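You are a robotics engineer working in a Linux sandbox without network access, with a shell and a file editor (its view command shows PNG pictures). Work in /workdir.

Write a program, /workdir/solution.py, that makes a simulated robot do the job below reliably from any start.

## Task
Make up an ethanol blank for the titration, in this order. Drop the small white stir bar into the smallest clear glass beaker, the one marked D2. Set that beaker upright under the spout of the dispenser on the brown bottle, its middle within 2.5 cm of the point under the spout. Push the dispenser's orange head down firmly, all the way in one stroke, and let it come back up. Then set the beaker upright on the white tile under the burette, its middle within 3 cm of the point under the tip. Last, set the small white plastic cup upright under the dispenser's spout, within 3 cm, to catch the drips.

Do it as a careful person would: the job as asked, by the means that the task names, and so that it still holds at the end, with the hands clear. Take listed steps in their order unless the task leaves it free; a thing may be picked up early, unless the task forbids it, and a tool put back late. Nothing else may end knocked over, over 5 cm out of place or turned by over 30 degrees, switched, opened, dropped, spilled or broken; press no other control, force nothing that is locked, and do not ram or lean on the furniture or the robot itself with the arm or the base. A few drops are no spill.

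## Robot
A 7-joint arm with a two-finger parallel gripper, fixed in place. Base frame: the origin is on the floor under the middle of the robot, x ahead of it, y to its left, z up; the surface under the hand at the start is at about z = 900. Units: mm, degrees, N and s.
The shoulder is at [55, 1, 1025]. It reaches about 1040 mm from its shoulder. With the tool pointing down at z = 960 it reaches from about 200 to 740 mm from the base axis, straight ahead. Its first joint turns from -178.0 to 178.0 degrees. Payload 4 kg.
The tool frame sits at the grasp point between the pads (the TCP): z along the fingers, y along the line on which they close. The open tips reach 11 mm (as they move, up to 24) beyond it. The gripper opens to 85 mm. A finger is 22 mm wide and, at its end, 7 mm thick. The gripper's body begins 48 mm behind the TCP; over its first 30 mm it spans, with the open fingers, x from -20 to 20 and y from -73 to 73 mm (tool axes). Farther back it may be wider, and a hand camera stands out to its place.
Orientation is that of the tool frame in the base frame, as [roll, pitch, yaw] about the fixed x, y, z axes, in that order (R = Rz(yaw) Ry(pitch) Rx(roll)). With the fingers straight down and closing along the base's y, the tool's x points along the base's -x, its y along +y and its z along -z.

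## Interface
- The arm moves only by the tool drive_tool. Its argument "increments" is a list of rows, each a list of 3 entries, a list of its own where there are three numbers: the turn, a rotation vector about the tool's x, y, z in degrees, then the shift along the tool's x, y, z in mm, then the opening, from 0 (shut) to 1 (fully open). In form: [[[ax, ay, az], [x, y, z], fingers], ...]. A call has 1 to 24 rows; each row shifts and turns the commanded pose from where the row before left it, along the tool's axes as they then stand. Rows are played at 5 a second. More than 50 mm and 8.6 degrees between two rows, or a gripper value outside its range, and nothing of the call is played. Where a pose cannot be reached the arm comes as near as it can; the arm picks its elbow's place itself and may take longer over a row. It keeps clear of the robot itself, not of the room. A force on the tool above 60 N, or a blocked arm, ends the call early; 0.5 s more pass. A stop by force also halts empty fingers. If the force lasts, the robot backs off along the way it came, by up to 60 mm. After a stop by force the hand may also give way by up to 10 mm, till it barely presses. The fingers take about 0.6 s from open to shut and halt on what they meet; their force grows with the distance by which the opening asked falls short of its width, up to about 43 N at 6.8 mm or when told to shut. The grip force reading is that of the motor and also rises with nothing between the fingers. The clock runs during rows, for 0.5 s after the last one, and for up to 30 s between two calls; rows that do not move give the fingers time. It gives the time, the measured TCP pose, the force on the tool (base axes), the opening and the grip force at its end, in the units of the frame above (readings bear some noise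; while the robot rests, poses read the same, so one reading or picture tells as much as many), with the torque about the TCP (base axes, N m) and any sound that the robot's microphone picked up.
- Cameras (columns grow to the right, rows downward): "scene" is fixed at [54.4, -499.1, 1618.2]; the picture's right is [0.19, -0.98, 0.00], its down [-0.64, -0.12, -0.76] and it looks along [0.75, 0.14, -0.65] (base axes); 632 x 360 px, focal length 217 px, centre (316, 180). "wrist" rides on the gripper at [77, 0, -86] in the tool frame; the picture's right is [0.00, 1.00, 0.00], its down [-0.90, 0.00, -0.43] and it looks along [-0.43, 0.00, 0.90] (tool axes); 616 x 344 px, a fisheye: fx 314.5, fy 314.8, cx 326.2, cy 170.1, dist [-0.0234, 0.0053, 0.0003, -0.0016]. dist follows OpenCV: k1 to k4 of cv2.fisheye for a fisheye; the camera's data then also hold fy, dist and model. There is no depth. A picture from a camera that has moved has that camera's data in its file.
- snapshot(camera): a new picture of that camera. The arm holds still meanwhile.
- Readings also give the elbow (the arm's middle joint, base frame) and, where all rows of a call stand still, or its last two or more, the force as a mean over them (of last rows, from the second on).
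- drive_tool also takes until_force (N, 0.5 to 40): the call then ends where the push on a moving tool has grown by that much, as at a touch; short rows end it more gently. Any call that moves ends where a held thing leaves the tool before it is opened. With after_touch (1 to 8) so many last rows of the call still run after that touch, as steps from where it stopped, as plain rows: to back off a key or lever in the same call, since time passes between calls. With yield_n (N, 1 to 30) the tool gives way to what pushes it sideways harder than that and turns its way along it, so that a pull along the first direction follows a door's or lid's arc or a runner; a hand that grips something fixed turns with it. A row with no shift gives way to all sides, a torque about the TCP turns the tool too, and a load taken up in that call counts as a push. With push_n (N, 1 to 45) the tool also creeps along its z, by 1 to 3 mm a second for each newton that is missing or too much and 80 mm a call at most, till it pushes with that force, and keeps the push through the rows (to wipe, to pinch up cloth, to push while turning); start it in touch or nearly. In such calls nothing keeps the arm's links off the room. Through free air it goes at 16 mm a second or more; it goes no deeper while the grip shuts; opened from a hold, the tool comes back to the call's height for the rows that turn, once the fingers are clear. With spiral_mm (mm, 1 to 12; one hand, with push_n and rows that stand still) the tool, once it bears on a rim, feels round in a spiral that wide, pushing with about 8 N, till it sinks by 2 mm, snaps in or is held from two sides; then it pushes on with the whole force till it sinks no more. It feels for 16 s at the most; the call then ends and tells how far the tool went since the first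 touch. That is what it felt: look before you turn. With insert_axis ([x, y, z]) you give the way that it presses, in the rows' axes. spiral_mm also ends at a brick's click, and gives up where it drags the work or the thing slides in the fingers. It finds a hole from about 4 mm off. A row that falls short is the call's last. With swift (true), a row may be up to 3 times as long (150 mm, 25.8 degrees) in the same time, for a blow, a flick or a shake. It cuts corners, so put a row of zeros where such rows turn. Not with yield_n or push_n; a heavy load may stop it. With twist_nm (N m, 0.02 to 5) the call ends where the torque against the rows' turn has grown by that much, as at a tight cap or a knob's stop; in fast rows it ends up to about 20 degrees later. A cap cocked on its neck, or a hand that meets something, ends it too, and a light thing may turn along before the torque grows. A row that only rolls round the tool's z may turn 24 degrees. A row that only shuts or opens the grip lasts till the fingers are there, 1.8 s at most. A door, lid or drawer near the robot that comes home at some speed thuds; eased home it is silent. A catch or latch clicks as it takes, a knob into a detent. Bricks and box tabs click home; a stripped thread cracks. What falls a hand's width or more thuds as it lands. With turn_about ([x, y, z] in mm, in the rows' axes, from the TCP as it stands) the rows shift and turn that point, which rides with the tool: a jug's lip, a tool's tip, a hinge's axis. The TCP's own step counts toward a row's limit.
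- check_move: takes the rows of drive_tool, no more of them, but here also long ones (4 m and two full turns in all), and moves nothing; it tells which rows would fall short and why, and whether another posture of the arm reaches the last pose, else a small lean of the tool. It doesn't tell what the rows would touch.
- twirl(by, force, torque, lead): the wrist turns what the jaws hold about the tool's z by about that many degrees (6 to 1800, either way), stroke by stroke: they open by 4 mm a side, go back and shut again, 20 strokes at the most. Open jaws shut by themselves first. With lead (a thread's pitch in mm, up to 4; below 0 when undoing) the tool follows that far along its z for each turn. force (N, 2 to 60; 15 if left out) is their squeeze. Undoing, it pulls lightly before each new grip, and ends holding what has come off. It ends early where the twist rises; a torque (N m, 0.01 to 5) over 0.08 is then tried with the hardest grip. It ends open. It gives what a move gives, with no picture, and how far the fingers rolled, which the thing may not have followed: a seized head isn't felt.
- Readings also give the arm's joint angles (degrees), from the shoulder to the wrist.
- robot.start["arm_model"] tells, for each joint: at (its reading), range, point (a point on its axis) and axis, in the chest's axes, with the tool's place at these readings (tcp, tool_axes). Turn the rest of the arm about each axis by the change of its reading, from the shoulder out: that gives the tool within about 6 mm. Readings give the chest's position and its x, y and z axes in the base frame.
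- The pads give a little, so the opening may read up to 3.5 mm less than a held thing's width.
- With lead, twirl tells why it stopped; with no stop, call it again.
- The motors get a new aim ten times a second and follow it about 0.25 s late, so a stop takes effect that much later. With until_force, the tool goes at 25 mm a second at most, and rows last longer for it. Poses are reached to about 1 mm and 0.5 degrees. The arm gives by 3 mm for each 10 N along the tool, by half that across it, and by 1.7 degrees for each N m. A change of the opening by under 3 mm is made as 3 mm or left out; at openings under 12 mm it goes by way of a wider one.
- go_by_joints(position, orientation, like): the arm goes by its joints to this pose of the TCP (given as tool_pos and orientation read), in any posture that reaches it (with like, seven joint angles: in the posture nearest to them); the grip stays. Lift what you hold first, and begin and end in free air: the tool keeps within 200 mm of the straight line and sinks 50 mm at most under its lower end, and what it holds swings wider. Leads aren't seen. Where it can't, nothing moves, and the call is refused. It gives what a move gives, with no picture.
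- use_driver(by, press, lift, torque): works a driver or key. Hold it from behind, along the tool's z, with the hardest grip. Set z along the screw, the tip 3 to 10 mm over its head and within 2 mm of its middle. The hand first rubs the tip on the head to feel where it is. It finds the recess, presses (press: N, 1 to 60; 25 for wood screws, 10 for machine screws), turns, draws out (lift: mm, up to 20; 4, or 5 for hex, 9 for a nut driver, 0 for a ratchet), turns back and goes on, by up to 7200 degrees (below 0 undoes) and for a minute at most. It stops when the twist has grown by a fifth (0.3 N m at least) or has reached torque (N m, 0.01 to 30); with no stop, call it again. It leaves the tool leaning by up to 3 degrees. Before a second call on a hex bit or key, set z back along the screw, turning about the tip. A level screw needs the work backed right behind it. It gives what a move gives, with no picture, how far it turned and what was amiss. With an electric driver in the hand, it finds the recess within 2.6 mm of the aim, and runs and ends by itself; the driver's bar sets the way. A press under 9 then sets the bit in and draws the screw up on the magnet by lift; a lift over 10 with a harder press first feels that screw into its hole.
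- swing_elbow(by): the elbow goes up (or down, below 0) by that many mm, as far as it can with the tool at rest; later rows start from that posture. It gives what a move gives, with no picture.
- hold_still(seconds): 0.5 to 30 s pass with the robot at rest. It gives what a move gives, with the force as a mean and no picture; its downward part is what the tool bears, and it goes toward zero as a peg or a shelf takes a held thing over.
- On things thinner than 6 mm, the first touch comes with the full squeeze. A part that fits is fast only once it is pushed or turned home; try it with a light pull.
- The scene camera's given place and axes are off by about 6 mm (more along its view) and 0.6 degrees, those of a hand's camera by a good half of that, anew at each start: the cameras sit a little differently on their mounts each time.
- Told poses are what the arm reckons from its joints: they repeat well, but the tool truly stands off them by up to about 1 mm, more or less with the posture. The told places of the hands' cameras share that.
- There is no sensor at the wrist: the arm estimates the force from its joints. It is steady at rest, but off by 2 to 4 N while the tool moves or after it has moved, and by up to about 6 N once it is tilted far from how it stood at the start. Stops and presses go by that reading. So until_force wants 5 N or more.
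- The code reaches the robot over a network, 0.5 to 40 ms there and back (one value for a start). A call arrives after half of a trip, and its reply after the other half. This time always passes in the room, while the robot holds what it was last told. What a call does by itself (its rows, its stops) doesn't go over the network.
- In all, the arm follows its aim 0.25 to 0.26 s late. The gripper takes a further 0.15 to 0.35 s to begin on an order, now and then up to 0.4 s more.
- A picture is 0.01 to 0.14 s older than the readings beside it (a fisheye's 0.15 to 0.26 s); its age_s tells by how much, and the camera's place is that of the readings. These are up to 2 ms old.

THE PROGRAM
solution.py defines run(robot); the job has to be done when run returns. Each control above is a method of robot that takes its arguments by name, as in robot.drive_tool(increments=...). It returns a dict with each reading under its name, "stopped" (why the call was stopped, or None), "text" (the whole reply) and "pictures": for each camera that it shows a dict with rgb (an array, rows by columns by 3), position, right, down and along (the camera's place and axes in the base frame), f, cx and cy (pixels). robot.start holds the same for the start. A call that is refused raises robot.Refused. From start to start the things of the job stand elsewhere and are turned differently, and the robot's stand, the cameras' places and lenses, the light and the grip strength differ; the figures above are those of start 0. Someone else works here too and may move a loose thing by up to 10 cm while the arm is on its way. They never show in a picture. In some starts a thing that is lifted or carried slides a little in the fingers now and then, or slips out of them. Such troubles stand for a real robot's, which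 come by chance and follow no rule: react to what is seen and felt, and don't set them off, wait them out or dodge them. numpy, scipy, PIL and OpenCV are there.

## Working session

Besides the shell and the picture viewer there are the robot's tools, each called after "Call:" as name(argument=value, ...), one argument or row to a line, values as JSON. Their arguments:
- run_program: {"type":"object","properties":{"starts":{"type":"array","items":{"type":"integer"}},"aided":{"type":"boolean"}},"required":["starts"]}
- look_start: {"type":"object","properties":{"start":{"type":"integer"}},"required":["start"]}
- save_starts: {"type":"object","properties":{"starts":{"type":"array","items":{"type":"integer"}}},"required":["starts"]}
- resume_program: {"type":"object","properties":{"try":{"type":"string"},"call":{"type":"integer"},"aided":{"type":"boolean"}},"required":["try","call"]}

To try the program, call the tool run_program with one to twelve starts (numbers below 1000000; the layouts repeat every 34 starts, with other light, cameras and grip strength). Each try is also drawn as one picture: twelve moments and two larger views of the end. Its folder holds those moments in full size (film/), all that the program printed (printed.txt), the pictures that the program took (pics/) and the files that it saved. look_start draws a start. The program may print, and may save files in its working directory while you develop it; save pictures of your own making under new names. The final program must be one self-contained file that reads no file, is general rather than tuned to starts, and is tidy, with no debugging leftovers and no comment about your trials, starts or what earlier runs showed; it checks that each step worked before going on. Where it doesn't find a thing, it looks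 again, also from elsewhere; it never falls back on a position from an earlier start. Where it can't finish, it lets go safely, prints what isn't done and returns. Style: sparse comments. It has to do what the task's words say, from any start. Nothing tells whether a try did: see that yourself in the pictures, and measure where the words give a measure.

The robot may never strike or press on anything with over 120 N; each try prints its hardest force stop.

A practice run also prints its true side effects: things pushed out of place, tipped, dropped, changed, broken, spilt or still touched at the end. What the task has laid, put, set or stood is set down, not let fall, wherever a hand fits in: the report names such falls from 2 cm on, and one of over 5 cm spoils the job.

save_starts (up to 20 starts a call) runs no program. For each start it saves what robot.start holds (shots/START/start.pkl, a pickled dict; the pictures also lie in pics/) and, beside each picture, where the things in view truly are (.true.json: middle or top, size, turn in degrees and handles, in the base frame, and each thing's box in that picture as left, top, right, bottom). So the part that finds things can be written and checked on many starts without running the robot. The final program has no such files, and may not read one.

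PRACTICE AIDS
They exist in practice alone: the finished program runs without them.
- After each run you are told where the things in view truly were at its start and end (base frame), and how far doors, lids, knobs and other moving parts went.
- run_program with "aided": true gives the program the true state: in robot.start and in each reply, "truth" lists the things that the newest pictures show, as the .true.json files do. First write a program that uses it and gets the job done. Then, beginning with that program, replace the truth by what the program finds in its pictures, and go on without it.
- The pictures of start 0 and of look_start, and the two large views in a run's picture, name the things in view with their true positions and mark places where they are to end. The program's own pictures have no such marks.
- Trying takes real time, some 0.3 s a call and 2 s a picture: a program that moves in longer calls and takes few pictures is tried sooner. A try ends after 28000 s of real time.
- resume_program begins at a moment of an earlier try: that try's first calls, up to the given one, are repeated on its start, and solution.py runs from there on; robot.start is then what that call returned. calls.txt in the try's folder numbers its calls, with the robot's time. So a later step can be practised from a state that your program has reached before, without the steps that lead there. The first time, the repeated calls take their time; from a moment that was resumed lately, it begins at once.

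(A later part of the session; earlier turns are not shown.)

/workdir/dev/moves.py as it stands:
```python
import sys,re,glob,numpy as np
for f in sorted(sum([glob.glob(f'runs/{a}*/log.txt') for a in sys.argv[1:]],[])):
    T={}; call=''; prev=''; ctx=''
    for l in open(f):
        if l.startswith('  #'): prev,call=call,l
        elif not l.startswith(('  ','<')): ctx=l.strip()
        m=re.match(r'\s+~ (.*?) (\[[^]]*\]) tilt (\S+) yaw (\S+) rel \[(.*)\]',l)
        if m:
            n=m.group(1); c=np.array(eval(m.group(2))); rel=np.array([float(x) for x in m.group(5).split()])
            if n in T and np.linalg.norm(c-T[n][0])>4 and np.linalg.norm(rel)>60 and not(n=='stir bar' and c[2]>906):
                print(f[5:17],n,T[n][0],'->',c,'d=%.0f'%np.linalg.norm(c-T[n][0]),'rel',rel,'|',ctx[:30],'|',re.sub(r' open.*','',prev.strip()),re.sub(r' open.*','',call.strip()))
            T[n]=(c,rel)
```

Call:
run_program(
  starts=[12,13,14,15,16,17,19,20,22],
  aided=true,
)

```text
start 12: the program ran to its end; ended at 370 s after 291 calls; force stops 0; side effects: none; picture: runs/018_start12/film.png
truly, at the start (base frame, mm): stir bar middle [532.0, 120.0, 905.0], turned -144.0 degrees; beaker middle [514.0, -67.0, 936.0], turned -100.0 degrees; dispenser filling spot top [541.0, -301.0, 900.0], turned -135.0 degrees; dispenser piston middle [636.0, -396.0, 1207.0], slid to -0.0 (shut 0.0, open 25.0); burette tile top [354.0, -523.0, 912.0], turned -135.0 degrees; sample cup middle [162.0, -388.0, 923.0], turned -30.0 degrees; measuring cylinder middle [629.0, -78.0, 1000.0], turned -135.0 degrees; conical flask middle [219.0, -290.0, 970.0], turned -135.0 degrees; bottle cap middle [707.0, -184.0, 1021.0], turned -135.0 degrees; media bottle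 middle [707.0, -184.0, 965.0], turned -135.0 degrees; bottle cap middle [792.0, -71.0, 1059.0], turned -135.0 degrees
truly, at the end (base frame, mm): stir bar middle [350.0, -519.0, 921.0], turned -109.0 degrees; beaker middle [356.0, -521.0, 948.0], turned -151.0 degrees; dispenser filling spot top [541.0, -301.0, 900.0], turned -135.0 degrees; dispenser piston middle [636.0, -396.0, 1207.0], slid to -0.0 (shut 0.0, open 25.0); burette tile top [354.0, -523.0, 912.0], turned -135.0 degrees; sample cup middle [537.0, -301.0, 923.0], turned 27.0 degrees; bottle-top dispenser middle [611.0, -371.0, 1030.0], turned -135.0 degrees; bottle cap middle [707.0, -184.0, 1021.0], turned -135.0 degrees; measuring cylinder middle [629.0, -78.0, 1000.0], turned -135.0 degrees; media bottle middle [707.0, -184.0, 965.0], turned -135.0 degrees; conical flask middle [219.0, -290.0, 970.0], turned -135.0 degrees; burette stopcock middle [335.0, -504.0, 1137.0], turned to -0.0 degrees (shut 0.0, open 90.0); bottle cap middle [813.0, -290.0, 1021.0], turned -135.0 degrees; media bottle middle [813.0, -290.0, 965.0], turned -135.0 degrees; bottle cap middle [792.0, -71.0, 1059.0], turned -135.0 degrees; media bottle middle [792.0, -71.0, 984.0], turned -135.0 degrees
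truly, parts that move: dispenser piston slides from 0 (shut) to 25 (open) mm: -0 at the start, -0 to 25 on the way, -0 at the end; burette stopcock turns from 0 (shut) to 90 (open) degrees: -0 at the start, -0 to -0 on the way, -0 at the end; fume hood light switch turns from 0 (shut) to 90 (open) degrees: -0 at the start, -0 to -0 on the way, -0 at the end; fume hood fan switch turns from 0 (shut) to 90 (open) degrees: -0 at the start, -0 to -0 on the way, -0 at the end; titration top drawer slides from 0 (shut) to 380 (open) mm: 0 at the start, 0 to 0 on the way, 0 at the end; titration second drawer slides from 0 (shut) to 380 (open) mm: 0 at the start, 0 to 0 on the way, 0 at the end; spray bottle trigger turns from 0 (shut) to 20 (open) degrees: -0 at the start, -0 to -0 on the way, -0 at the end; ultrasonic bath time dial turns from 0 (shut) to 90 (open) degrees: 0 at the start, 0 to 0 on the way, 0 at the end
Done. | pics 74 calls 291 wall 495

start 13: the program ran to its end; ended at 284 s after 231 calls; force stops 0; side effects: none; picture: runs/018_start13/film.png
truly, at the start (base frame, mm): stir bar middle [238.0, -80.0, 905.0], turned -81.0 degrees; beaker middle [416.0, -8.0, 936.0], turned 33.0 degrees; dispenser filling spot top [506.0, -265.0, 900.0], turned -135.0 degrees; dispenser piston middle [601.0, -361.0, 1207.0], slid to -0.0 (shut 0.0, open 25.0); burette tile top [318.0, -488.0, 912.0], turned -135.0 degrees; sample cup middle [309.0, -122.0, 923.0], turned -139.0 degrees; measuring cylinder middle [594.0, -42.0, 1000.0], turned -135.0 degrees; bottle cap middle [672.0, -148.0, 1021.0], turned -135.0 degrees; conical flask middle [184.0, -255.0, 970.0], turned -135.0 degrees; media bottle middle [672.0, -148.0, 965.0],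 turned -135.0 degrees; bottle cap middle [757.0, -35.0, 1059.0], turned -135.0 degrees; media bottle middle [757.0, -35.0, 984.0], turned -135.0 degrees
truly, at the end (base frame, mm): stir bar middle [328.0, -488.0, 921.0], turned -105.0 degrees; beaker middle [320.0, -486.0, 948.0], turned -26.0 degrees; dispenser filling spot top [506.0, -265.0, 900.0], turned -135.0 degrees; dispenser piston middle [601.0, -361.0, 1207.0], slid to -0.0 (shut 0.0, open 25.0); burette tile top [318.0, -488.0, 912.0], turned -135.0 degrees; sample cup middle [506.0, -268.0, 923.0], turned -129.0 degrees; bottle-top dispenser middle [576.0, -335.0, 1030.0], turned -135.0 degrees; bottle cap middle [672.0, -148.0, 1021.0], turned -135.0 degrees; measuring cylinder middle [594.0, -42.0, 1000.0], turned -135.0 degrees; media bottle middle [672.0, -148.0, 965.0], turned -135.0 degrees; conical flask middle [184.0, -255.0, 970.0], turned -135.0 degrees; burette stopcock middle [299.0, -469.0, 1137.0], turned to -0.0 degrees (shut 0.0, open 90.0); bottle cap middle [778.0, -255.0, 1021.0], turned -135.0 degrees; media bottle middle [778.0, -255.0, 965.0], turned -135.0 degrees; bottle cap middle [757.0, -35.0, 1059.0], turned -135.0 degrees; media bottle middle [757.0, -35.0, 984.0], turned -135.0 degrees
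truly, parts that move: dispenser piston slides from 0 (shut) to 25 (open) mm: -0 at the start, -0 to 25 on the way, -0 at the end; burette stopcock turns from 0 (shut) to 90 (open) degrees: -0 at the start, -0 to -0 on the way, -0 at the end; fume hood light switch turns from 0 (shut) to 90 (open) degrees: -0 at the start, -0 to -0 on the way, -0 at the end; fume hood fan switch turns from 0 (shut) to 90 (open) degrees: -0 at the start, -0 to -0 on the way, -0 at the end; titration top drawer slides from 0 (shut) to 380 (open) mm: 0 at the start, 0 to 0 on the way, 0 at the end; titration second drawer slides from 0 (shut) to 380 (open) mm: 0 at the start, 0 to 0 on the way, 0 at the end; spray bottle trigger turns from 0 (shut) to 20 (open) degrees: -0 at the start, -0 to -0 on the way, -0 at the end
Done. | pics 60 calls 231 wall 366

start 14: the program ran to its end; ended at 337 s after 251 calls; force stops 0; side effects: none; picture: runs/018_start14/film.png
truly, at the start (base frame, mm): stir bar middle [512.0, 51.0, 905.0], turned -28.0 degrees; beaker middle [377.0, 19.0, 936.0], turned 0.0 degrees; dispenser filling spot top [541.0, -230.0, 900.0], turned -135.0 degrees; dispenser piston middle [636.0, -325.0, 1207.0], slid to -0.0 (shut 0.0, open 25.0); burette tile top [354.0, -453.0, 912.0], turned -135.0 degrees; sample cup middle [227.0, -77.0, 923.0], turned -102.0 degrees; measuring cylinder middle [629.0, -7.0, 1000.0], turned -135.0 degrees; bottle cap middle [707.0, -113.0, 1021.0], turned -135.0 degrees; bottle cap middle [792.0, 0.0, 1059.0], turned -135.0 degrees; media bottle middle [707.0, -113.0, 965.0], turned -135.0 degrees; media bottle middle [792.0, 0.0, 984.0], turned -135.0 degrees; conical flask middle [219.0, -219.0, 970.0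], turned -135.0 degrees; bottle-top dispenser middle [611.0, -300.0, 1030.0], turned -135.0 degrees; bottle cap middle [813.0, -219.0, 1021.0], turned -135.0 degrees
truly, at the end (base frame, mm): stir bar middle [363.0, -454.0, 921.0], turned -92.0 degrees; beaker middle [355.0, -455.0, 948.0], turned -63.0 degrees; dispenser filling spot top [541.0, -230.0, 900.0], turned -135.0 degrees; dispenser piston middle [636.0, -325.0, 1207.0], slid to -0.0 (shut 0.0, open 25.0); burette tile top [354.0, -453.0, 912.0], turned -135.0 degrees; sample cup middle [542.0, -234.0, 923.0], turned -5.0 degrees; bottle-top dispenser middle [611.0, -300.0, 1030.0], turned -135.0 degrees; bottle cap middle [707.0, -113.0, 1021.0], turned -135.0 degrees; measuring cylinder middle [629.0, -7.0, 1000.0], turned -135.0 degrees; media bottle middle [707.0, -113.0, 965.0], turned -135.0 degrees; conical flask middle [219.0, -219.0, 970.0], turned -135.0 degrees; burette stopcock middle [335.0, -434.0, 1137.0], turned to -0.0 degrees (shut 0.0, open 90.0); bottle cap middle [813.0, -219.0, 1021.0], turned -135.0 degrees; media bottle middle [813.0, -219.0, 965.0], turned -135.0 degrees; bottle cap middle [792.0, 0.0, 1059.0], turned -135.0 degrees; media bottle middle [792.0, 0.0, 984.0], turned -135.0 degrees
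truly, parts that move: dispenser piston slides from 0 (shut) to 25 (open) mm: -0 at the start, -0 to 25 on the way, -0 at the end; burette stopcock turns from 0 (shut) to 90 (open) degrees: -0 at the start, -0 to -0 on the way, -0 at the end; fume hood light switch turns from 0 (shut) to 90 (open) degrees: -0 at the start, -0 to -0 on the way, -0 at the end; fume hood fan switch turns from 0 (shut) to 90 (open) degrees: -0 at the start, -0 to -0 on the way, -0 at the end; titration top drawer slides from 0 (shut) to 380 (open) mm: 0 at the start, 0 to 0 on the way, 0 at the end; titration second drawer slides from 0 (shut) to 380 (open) mm: 0 at the start, 0 to 0 on the way, 0 at the end; spray bottle trigger turns from 0 (shut) to 20 (open) degrees: -0 at the start, -0 to -0 on the way, -0 at the end
Done. | pics 62 calls 251 wall 422

start 15: the program ran to its end; ended at 276 s after 226 calls; force stops 0; side effects: none; picture: runs/018_start15/film.png
truly, at the start (base frame, mm): stir bar middle [528.0, 192.0, 905.0], turned -43.0 degrees; beaker middle [382.0, -124.0, 936.0], turned 84.0 degrees; dispenser filling spot top [576.0, -194.0, 900.0], turned -135.0 degrees; dispenser piston middle [672.0, -290.0, 1207.0], slid to -0.0 (shut 0.0, open 25.0); burette tile top [389.0, -417.0, 912.0], turned -135.0 degrees; sample cup middle [420.0, -20.0, 923.0], turned 0.0 degrees; measuring cylinder middle [665.0, 28.0, 1000.0], turned -135.0 degrees; bottle cap middle [742.0, -78.0, 1021.0], turned -135.0 degrees; bottle cap middle [827.0, 35.0, 1059.0], turned -135.0 degrees; media bottle middle [742.0, -78.0, 965.0], turned -135.0 degrees; media bottle middle [827.0, 35.0, 984.0], turned -135.0 degrees; conical flask middle [255.0, -184.0,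 970.0], turned -135.0 degrees; bottle-top dispenser middle [646.0, -265.0, 1030.0], turned -135.0 degrees
truly, at the end (base frame, mm): stir bar middle [393.0, -420.0, 921.0], turned -122.0 degrees; beaker middle [388.0, -416.0, 948.0], turned 53.0 degrees; dispenser filling spot top [576.0, -194.0, 900.0], turned -135.0 degrees; dispenser piston middle [672.0, -290.0, 1207.0], slid to -0.0 (shut 0.0, open 25.0); burette tile top [389.0, -417.0, 912.0], turned -135.0 degrees; sample cup middle [578.0, -194.0, 923.0], turned -20.0 degrees; bottle-top dispenser middle [646.0, -265.0, 1030.0], turned -135.0 degrees; bottle cap middle [742.0, -78.0, 1021.0], turned -135.0 degrees; measuring cylinder middle [665.0, 28.0, 1000.0], turned -135.0 degrees; media bottle middle [742.0, -78.0, 965.0], turned -135.0 degrees; conical flask middle [255.0, -184.0, 970.0], turned -135.0 degrees; burette stopcock middle [370.0, -398.0, 1137.0], turned to -0.0 degrees (shut 0.0, open 90.0); bottle cap middle [849.0, -184.0, 1021.0], turned -135.0 degrees; media bottle middle [849.0, -184.0, 965.0], turned -135.0 degrees; bottle cap middle [827.0, 35.0, 1059.0], turned -135.0 degrees; media bottle middle [827.0, 35.0, 984.0], turned -135.0 degrees
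truly, parts that move: dispenser piston slides from 0 (shut) to 25 (open) mm: -0 at the start, -0 to 25 on the way, -0 at the end; burette stopcock turns from 0 (shut) to 90 (open) degrees: -0 at the start, -0 to -0 on the way, -0 at the end; fume hood light switch turns from 0 (shut) to 90 (open) degrees: -0 at the start, -0 to -0 on the way, -0 at the end; fume hood fan switch turns from 0 (shut) to 90 (open) degrees: -0 at the start, -0 to -0 on the way, -0 at the end; spray bottle trigger turns from 0 (shut) to 20 (open) degrees: -0 at the start, -0 to -0 on the way, -0 at the end; titration top drawer slides from 0 (shut) to 380 (open) mm: 0 at the start, 0 to 0 on the way, 0 at the end; titration second drawer slides from 0 (shut) to 380 (open) mm: 0 at the start, 0 to 0 on the way, 0 at the end
Done. | pics 58 calls 226 wall 334

start 16: the program ran to its end; ended at 273 s after 228 calls; force stops 0; side effects: none; picture: runs/018_start16/film.png
truly, at the start (base frame, mm): stir bar middle [511.0, 14.0, 905.0], turned -57.0 degrees; beaker middle [445.0, -59.0, 936.0], turned -66.0 degrees; dispenser filling spot top [541.0, -301.0, 900.0], turned -135.0 degrees; dispenser piston middle [636.0, -396.0, 1207.0], slid to -0.0 (shut 0.0, open 25.0); burette tile top [354.0, -523.0, 912.0], turned -135.0 degrees; sample cup middle [371.0, -208.0, 923.0], turned 45.0 degrees; measuring cylinder middle [629.0, -78.0, 1000.0], turned -135.0 degrees; conical flask middle [219.0, -290.0, 970.0], turned -135.0 degrees; bottle cap middle [707.0, -184.0, 1021.0], turned -135.0 degrees; media bottle middle [707.0, -184.0, 965.0], turned -135.0 degrees
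truly, at the end (base frame, mm): stir bar middle [348.0, -520.0, 921.0], turned -112.0 degrees; beaker middle [358.0, -524.0, 948.0], turned -117.0 degrees; dispenser filling spot top [541.0, -301.0, 900.0], turned -135.0 degrees; dispenser piston middle [636.0, -396.0, 1207.0], slid to -0.0 (shut 0.0, open 25.0); burette tile top [354.0, -523.0, 912.0], turned -135.0 degrees; sample cup middle [543.0, -299.0, 923.0], turned 44.0 degrees; bottle-top dispenser middle [611.0, -371.0, 1030.0], turned -135.0 degrees; bottle cap middle [707.0, -184.0, 1021.0], turned -135.0 degrees; measuring cylinder middle [629.0, -78.0, 1000.0], turned -135.0 degrees; media bottle middle [707.0, -184.0, 965.0], turned -135.0 degrees; conical flask middle [219.0, -290.0, 970.0], turned -135.0 degrees; bottle cap middle [813.0, -290.0, 1021.0], turned -135.0 degrees; media bottle middle [813.0, -290.0, 965.0], turned -135.0 degrees; media bottle middle [792.0, -71.0, 984.0], turned -135.0 degrees; titration top drawer middle [571.0, -90.0, 692.0], slid to 0.0 (shut 0.0, open 380.0); bottle cap middle [891.0, -212.0, 1021.0], turned -135.0 degrees
truly, parts that move: dispenser piston slides from 0 (shut) to 25 (open) mm: -0 at the start, -0 to 25 on the way, -0 at the end; burette stopcock turns from 0 (shut) to 90 (open) degrees: -0 at the start, -0 to -0 on the way, -0 at the end; fume hood light switch turns from 0 (shut) to 90 (open) degrees: -0 at the start, -0 to -0 on the way, -0 at the end; fume hood fan switch turns from 0 (shut) to 90 (open) degrees: -0 at the start, -0 to -0 on the way, -0 at the end; titration top drawer slides from 0 (shut) to 380 (open) mm: 0 at the start, 0 to 0 on the way, 0 at the end; titration second drawer slides from 0 (shut) to 380 (open) mm: 0 at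 the start, 0 to 0 on the way, 0 at the end; spray bottle trigger turns from 0 (shut) to 20 (open) degrees: -0 at the start, -0 to -0 on the way, -0 at the end
Done. | pics 59 calls 228 wall 343

start 17: the program ran to its end; ended at 284 s after 235 calls; force stops 0; side effects: none; picture: runs/018_start17/film.png
truly, at the start (base frame, mm): stir bar middle [446.0, 84.0, 905.0], turned 13.0 degrees; beaker middle [349.0, 33.0, 936.0], turned -74.0 degrees; dispenser filling spot top [576.0, -194.0, 900.0], turned -135.0 degrees; dispenser piston middle [672.0, -290.0, 1207.0], slid to -0.0 (shut 0.0, open 25.0); burette tile top [389.0, -417.0, 912.0], turned -135.0 degrees; sample cup middle [269.0, -79.0, 923.0], turned -35.0 degrees; measuring cylinder middle [665.0, 28.0, 1000.0], turned -135.0 degrees; bottle cap middle [742.0, -78.0, 1021.0], turned -135.0 degrees; bottle cap middle [827.0, 35.0, 1059.0], turned -135.0 degrees; media bottle middle [742.0, -78.0, 965.0], turned -135.0 degrees; media bottle middle [827.0, 35.0, 984.0], turned -135.0 degrees; conical flask middle [255.0, -184.0, 970.0], turned -135.0 degrees; bottle-top dispenser middle [646.0, -265.0, 1030.0], turned -135.0 degrees
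truly, at the end (base frame, mm): stir bar middle [389.0, -412.0, 921.0], turned -25.0 degrees; beaker middle [390.0, -413.0, 948.0], turned -100.0 degrees; dispenser filling spot top [576.0, -194.0, 900.0], turned -135.0 degrees; dispenser piston middle [672.0, -290.0, 1207.0], slid to -0.0 (shut 0.0, open 25.0); burette tile top [389.0, -417.0, 912.0], turned -135.0 degrees; sample cup middle [583.0, -195.0, 923.0], turned -7.0 degrees; bottle-top dispenser middle [646.0, -265.0, 1030.0], turned -135.0 degrees; bottle cap middle [742.0, -78.0, 1021.0], turned -135.0 degrees; media bottle middle [742.0, -78.0, 965.0], turned -135.0 degrees; measuring cylinder middle [665.0, 28.0, 1000.0], turned -135.0 degrees; conical flask middle [255.0, -184.0, 970.0], turned -135.0 degrees; bottle cap middle [849.0, -184.0, 1021.0], turned -135.0 degrees; media bottle middle [849.0, -184.0, 965.0], turned -135.0 degrees; bottle cap middle [827.0, 35.0, 1059.0], turned -135.0 degrees; media bottle middle [827.0, 35.0, 984.0], turned -135.0 degrees; titration top drawer middle [606.0, 16.0, 692.0], slid to 0.0 (shut 0.0, open 380.0)
truly, parts that move: dispenser piston slides from 0 (shut) to 25 (open) mm: -0 at the start, -0 to 25 on the way, -0 at the end; burette stopcock turns from 0 (shut) to 90 (open) degrees: -0 at the start, -0 to -0 on the way, -0 at the end; fume hood light switch turns from 0 (shut) to 90 (open) degrees: -0 at the start, -0 to -0 on the way, -0 at the end; fume hood fan switch turns from 0 (shut) to 90 (open) degrees: -0 at the start, -0 to -0 on the way, -0 at the end; titration top drawer slides from 0 (shut) to 380 (open) mm: 0 at the start, 0 to 0 on the way, 0 at the end; titration second drawer slides from 0 (shut) to 380 (open) mm: 0 at the start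, 0 to 0 on the way, 0 at the end; spray bottle trigger turns from 0 (shut) to 20 (open) degrees: -0 at the start, -0 to -0 on the way, -0 at the end
Done. | pics 62 calls 235 wall 431

start 19: the program ran to its end; ended at 281 s after 234 calls; force stops 0; side effects: none; picture: runs/018_start19/film.png
truly, at the start (base frame, mm): stir bar middle [618.0, 105.0, 905.0], turned 43.0 degrees; beaker middle [496.0, 69.0, 936.0], turned -165.0 degrees; dispenser filling spot top [612.0, -230.0, 900.0], turned -135.0 degrees; dispenser piston middle [707.0, -325.0, 1207.0], slid to -0.0 (shut 0.0, open 25.0); burette tile top [424.0, -453.0, 912.0], turned -135.0 degrees; sample cup middle [362.0, -11.0, 923.0], turned -107.0 degrees; measuring cylinder middle [700.0, -7.0, 1000.0], turned -135.0 degrees; conical flask middle [290.0, -219.0, 970.0], turned -135.0 degrees; bottle cap middle [778.0, -113.0, 1021.0], turned -135.0 degrees; media bottle middle [778.0, -113.0, 965.0], turned -135.0 degrees; bottle-top dispenser middle [682.0, -300.0, 1030.0], turned -135.0 degrees; bottle cap middle [863.0, 0.0, 1059.0], turned -135.0 degrees; media bottle middle [863.0, 0.0, 984.0], turned -135.0 degrees; bottle cap middle [884.0, -219.0, 1021.0], turned -135.0 degrees
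truly, at the end (base frame, mm): stir bar middle [426.0, -457.0, 921.0], turned -21.0 degrees; beaker middle [428.0, -451.0, 948.0], turned 135.0 degrees; dispenser filling spot top [612.0, -230.0, 900.0], turned -135.0 degrees; dispenser piston middle [707.0, -325.0, 1207.0], slid to -0.0 (shut 0.0, open 25.0); burette tile top [424.0, -453.0, 912.0], turned -135.0 degrees; sample cup middle [610.0, -229.0, 923.0], turned -126.0 degrees; bottle-top dispenser middle [682.0, -300.0, 1030.0], turned -135.0 degrees; bottle cap middle [778.0, -113.0, 1021.0], turned -135.0 degrees; measuring cylinder middle [700.0, -7.0, 1000.0], turned -135.0 degrees; media bottle middle [778.0, -113.0, 965.0], turned -135.0 degrees; conical flask middle [290.0, -219.0, 970.0], turned -135.0 degrees; bottle cap middle [884.0, -219.0, 1021.0], turned -135.0 degrees; media bottle middle [884.0, -219.0, 965.0], turned -135.0 degrees; bottle cap middle [863.0, 0.0, 1059.0], turned -135.0 degrees; media bottle middle [863.0, 0.0, 984.0], turned -135.0 degrees; titration top drawer middle [642.0, -20.0, 692.0], slid to 0.0 (shut 0.0, open 380.0)
truly, parts that move: dispenser piston slides from 0 (shut) to 25 (open) mm: -0 at the start, -0 to 25 on the way, -0 at the end; burette stopcock turns from 0 (shut) to 90 (open) degrees: -0 at the start, -0 to -0 on the way, -0 at the end; fume hood light switch turns from 0 (shut) to 90 (open) degrees: -0 at the start, -0 to -0 on the way, -0 at the end; fume hood fan switch turns from 0 (shut) to 90 (open) degrees: -0 at the start, -0 to -0 on the way, -0 at the end; titration top drawer slides from 0 (shut) to 380 (open) mm: 0 at the start, 0 to 0 on the way, 0 at the end; titration second drawer slides from 0 (shut) to 380 (open) mm: 0 at the start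, 0 to 0 on the way, 0 at the end; spray bottle trigger turns from 0 (shut) to 20 (open) degrees: -0 at the start, -0 to -0 on the way, -0 at the end
Done. | pics 61 calls 234 wall 343

start 20: the program ran to its end; ended at 302 s after 242 calls; force stops 0; side effects: none; picture: runs/018_start20/film.png
truly, at the start (base frame, mm): stir bar middle [579.0, 77.0, 905.0], turned -20.0 degrees; beaker middle [356.0, 35.0, 936.0], turned 171.0 degrees; dispenser filling spot top [541.0, -230.0, 900.0], turned -135.0 degrees; dispenser piston middle [636.0, -325.0, 1207.0], slid to -0.0 (shut 0.0, open 25.0); burette tile top [354.0, -453.0, 912.0], turned -135.0 degrees; sample cup middle [402.0, -48.0, 923.0], turned 25.0 degrees; measuring cylinder middle [629.0, -7.0, 1000.0], turned -135.0 degrees; bottle cap middle [792.0, 0.0, 1059.0], turned -135.0 degrees; media bottle middle [707.0, -113.0, 965.0], turned -135.0 degrees; media bottle middle [792.0, 0.0, 984.0], turned -135.0 degrees; fume hood light switch middle [619.0, 484.0, 1260.0], turned to -0.0 degrees (shut 0.0, open 90.0)
truly, at the end (base frame, mm): stir bar middle [351.0, -453.0, 921.0], turned -88.0 degrees; beaker middle [353.0, -453.0, 948.0], turned 140.0 degrees; dispenser filling spot top [541.0, -230.0, 900.0], turned -135.0 degrees; dispenser piston middle [636.0, -325.0, 1207.0], slid to -0.0 (shut 0.0, open 25.0); burette tile top [354.0, -453.0, 912.0], turned -135.0 degrees; sample cup middle [540.0, -232.0, 923.0], turned 5.0 degrees; bottle-top dispenser middle [611.0, -300.0, 1030.0], turned -135.0 degrees; bottle cap middle [707.0, -113.0, 1021.0], turned -135.0 degrees; measuring cylinder middle [629.0, -7.0, 1000.0], turned -135.0 degrees; media bottle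 middle [707.0, -113.0, 965.0], turned -135.0 degrees; conical flask middle [219.0, -219.0, 970.0], turned -135.0 degrees; bottle cap middle [813.0, -219.0, 1021.0], turned -135.0 degrees; media bottle middle [813.0, -219.0, 965.0], turned -135.0 degrees; bottle cap middle [792.0, 0.0, 1059.0], turned -135.0 degrees; media bottle middle [792.0, 0.0, 984.0], turned -135.0 degrees; titration top drawer middle [571.0, -20.0, 692.0], slid to 0.0 (shut 0.0, open 380.0)
truly, parts that move: dispenser piston slides from 0 (shut) to 25 (open) mm: -0 at the start, -0 to 25 on the way, -0 at the end; fume hood light switch turns from 0 (shut) to 90 (open) degrees: -0 at the start, -0 to -0 on the way, -0 at the end; burette stopcock turns from 0 (shut) to 90 (open) degrees: -0 at the start, -0 to -0 on the way, -0 at the end; fume hood fan switch turns from 0 (shut) to 90 (open) degrees: -0 at the start, -0 to -0 on the way, -0 at the end; titration top drawer slides from 0 (shut) to 380 (open) mm: 0 at the start, 0 to 0 on the way, 0 at the end; titration second drawer slides from 0 (shut) to 380 (open) mm: 0 at the start, 0 to 0 on the way, 0 at the end; spray bottle trigger turns from 0 (shut) to 20 (open) degrees: -0 at the start, -0 to -0 on the way, -0 at the end
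Done. | pics 61 calls 242 wall 427

start 22: the program ran to its end; ended at 288 s after 238 calls; force stops 0; side effects: none; picture: runs/018_start22/film.png
truly, at the start (base frame, mm): stir bar middle [339.0, 208.0, 905.0], turned 166.0 degrees; beaker middle [251.0, 279.0, 936.0], turned 152.0 degrees; dispenser filling spot top [545.0, 220.0, 900.0], turned -90.0 degrees; dispenser piston middle [680.0, 220.0, 1207.0], slid to -0.0 (shut 0.0, open 25.0); burette tile top [570.0, -70.0, 912.0], turned -90.0 degrees; sample cup middle [237.0, 134.0, 923.0], turned -159.0 degrees; burette stopcock middle [543.0, -70.0, 1137.0], turned to -0.0 degrees (shut 0.0, open 90.0); conical flask middle [310.0, 0.0, 970.0], turned -90.0 degrees; bottle-top dispenser middle [644.0, 220.0, 1030.0], turned -90.0 degrees; spoon spatula middle [310.0, -400.0, 903.0], turned 170.0 degrees
truly, at the end (base frame, mm): stir bar middle [576.0, -75.0, 921.0], turned 65.0 degrees; beaker middle [570.0, -71.0, 948.0], turned 32.0 degrees; dispenser filling spot top [545.0, 220.0, 900.0], turned -90.0 degrees; dispenser piston middle [680.0, 220.0, 1207.0], slid to -0.0 (shut 0.0, open 25.0); burette tile top [570.0, -70.0, 912.0], turned -90.0 degrees; sample cup middle [549.0, 222.0, 923.0], turned -167.0 degrees; bottle-top dispenser middle [644.0, 220.0, 1030.0], turned -90.0 degrees; bottle cap middle [580.0, 420.0, 1021.0], turned -90.0 degrees; media bottle middle [580.0, 420.0, 965.0], turned -90.0 degrees; measuring cylinder middle [450.0, 440.0, 1000.0], turned -90.0 degrees; conical flask middle [310.0, 0.0, 970.0], turned -90.0 degrees; burette stopcock middle [543.0, -70.0, 1137.0], turned to -0.0 degrees (shut 0.0, open 90.0); bottle cap middle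 [730.0, 420.0, 1021.0], turned -90.0 degrees; media bottle middle [730.0, 420.0, 965.0], turned -90.0 degrees; bottle cap middle [560.0, 560.0, 1059.0], turned -90.0 degrees; media bottle middle [560.0, 560.0, 984.0], turned -90.0 degrees
truly, parts that move: dispenser piston slides from 0 (shut) to 25 (open) mm: -0 at the start, -0 to 25 on the way, -0 at the end; burette stopcock turns from 0 (shut) to 90 (open) degrees: -0 at the start, -0 to -0 on the way, -0 at the end; titration top drawer slides from 0 (shut) to 380 (open) mm: 0 at the start, 0 to 0 on the way, 0 at the end; titration second drawer slides from 0 (shut) to 380 (open) mm: 0 at the start, 0 to 0 on the way, 0 at the end; spray bottle trigger turns from 0 (shut) to 20 (open) degrees: -0 at the start, -0 to -0 on the way, -0 at the end
Done. | pics 62 calls 238 wall 369
```

```bash
cd /workdir && python dev/sum.py 018 && python dev/moves.py 018
```

```text
018_start12 Done. | pics 73 q1 -80 56 q3 -31 58 sw 2
      #188 set_aside cup
      #198 p50 slid = slid   (21, 24) 
      #198 right 24
      #211 set_aside cup
018_start13 Done. | pics 59 q1 -58 74 q3 -38 46 sw 1
018_start14 Done. | pics 61 q1 -52 166 q3 -62 155 sw 4
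      #97 unfold
      p49 not stayed
018_start15 Done. | pics 57 q1 -40 56 q3 -28 51 sw 2
018_start16 Done. | pics 58 q1 -33 89 q3 -27 99 sw 2
018_start17 Done. | pics 61 q1 -32 60 q3 -27 42 sw 1
018_start19 Done. | pics 60 q1 -42 80 q3 -32 93 sw 2
018_start20 Done. | pics 60 q1 -53 175 q3 -37 160 sw 5
      #104 unfold
018_start22 Done. | pics 61 q1 -31 67 q3 -47 41 sw 1
      p49 not stayed
018_start14/ sample cup [227. -77. 923.] -> [ 295. -145.  923.] d=96 rel [  56. -128.  -67.] | > transfer cup [542.4, -233.8, | #201 drive_tool t=269.9 [245.0, 0.2, 996.1] #202 drive_tool t=272.0 [239.4, -17.2, 990.1]
018_start17/ beaker [349.  33. 936.] -> [313.  -8. 936.] d=55 rel [-90. -84. -83.] | > > find stir bar | #66 drive_tool t=78.3 [304.2, 28.0, 1050.2] #69 drive_tool t=80.9 [402.8, 76.4, 1018.6]
018_start20/ beaker [356.  35. 936.] -> [321.  -2. 936.] d=51 rel [   8.  -31. -113.] | > find beaker | #65 drive_tool t=75.1 [317.0, 146.0, 1174.4] #66 drive_tool t=77.0 [313.1, 29.3, 1049.2]
018_start20/ beaker [321.  -2. 936.] -> [300. -25. 936.] d=31 rel [ -13.  -55. -114.] | > find beaker | #65 drive_tool t=75.1 [317.0, 146.0, 1174.4] #66 drive_tool t=77.0 [313.1, 29.3, 1049.2]
018_start22/ sample cup [237. 134. 923.] -> [322. 128. 923.] d=85 rel [122. -54. -68.] | > transfer cup [549.3, 220.2,  | #189 drive_tool t=230.6 [200.9, 145.2, 1014.4] #190 drive_tool t=232.7 [199.6, 182.4, 991.0]
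```

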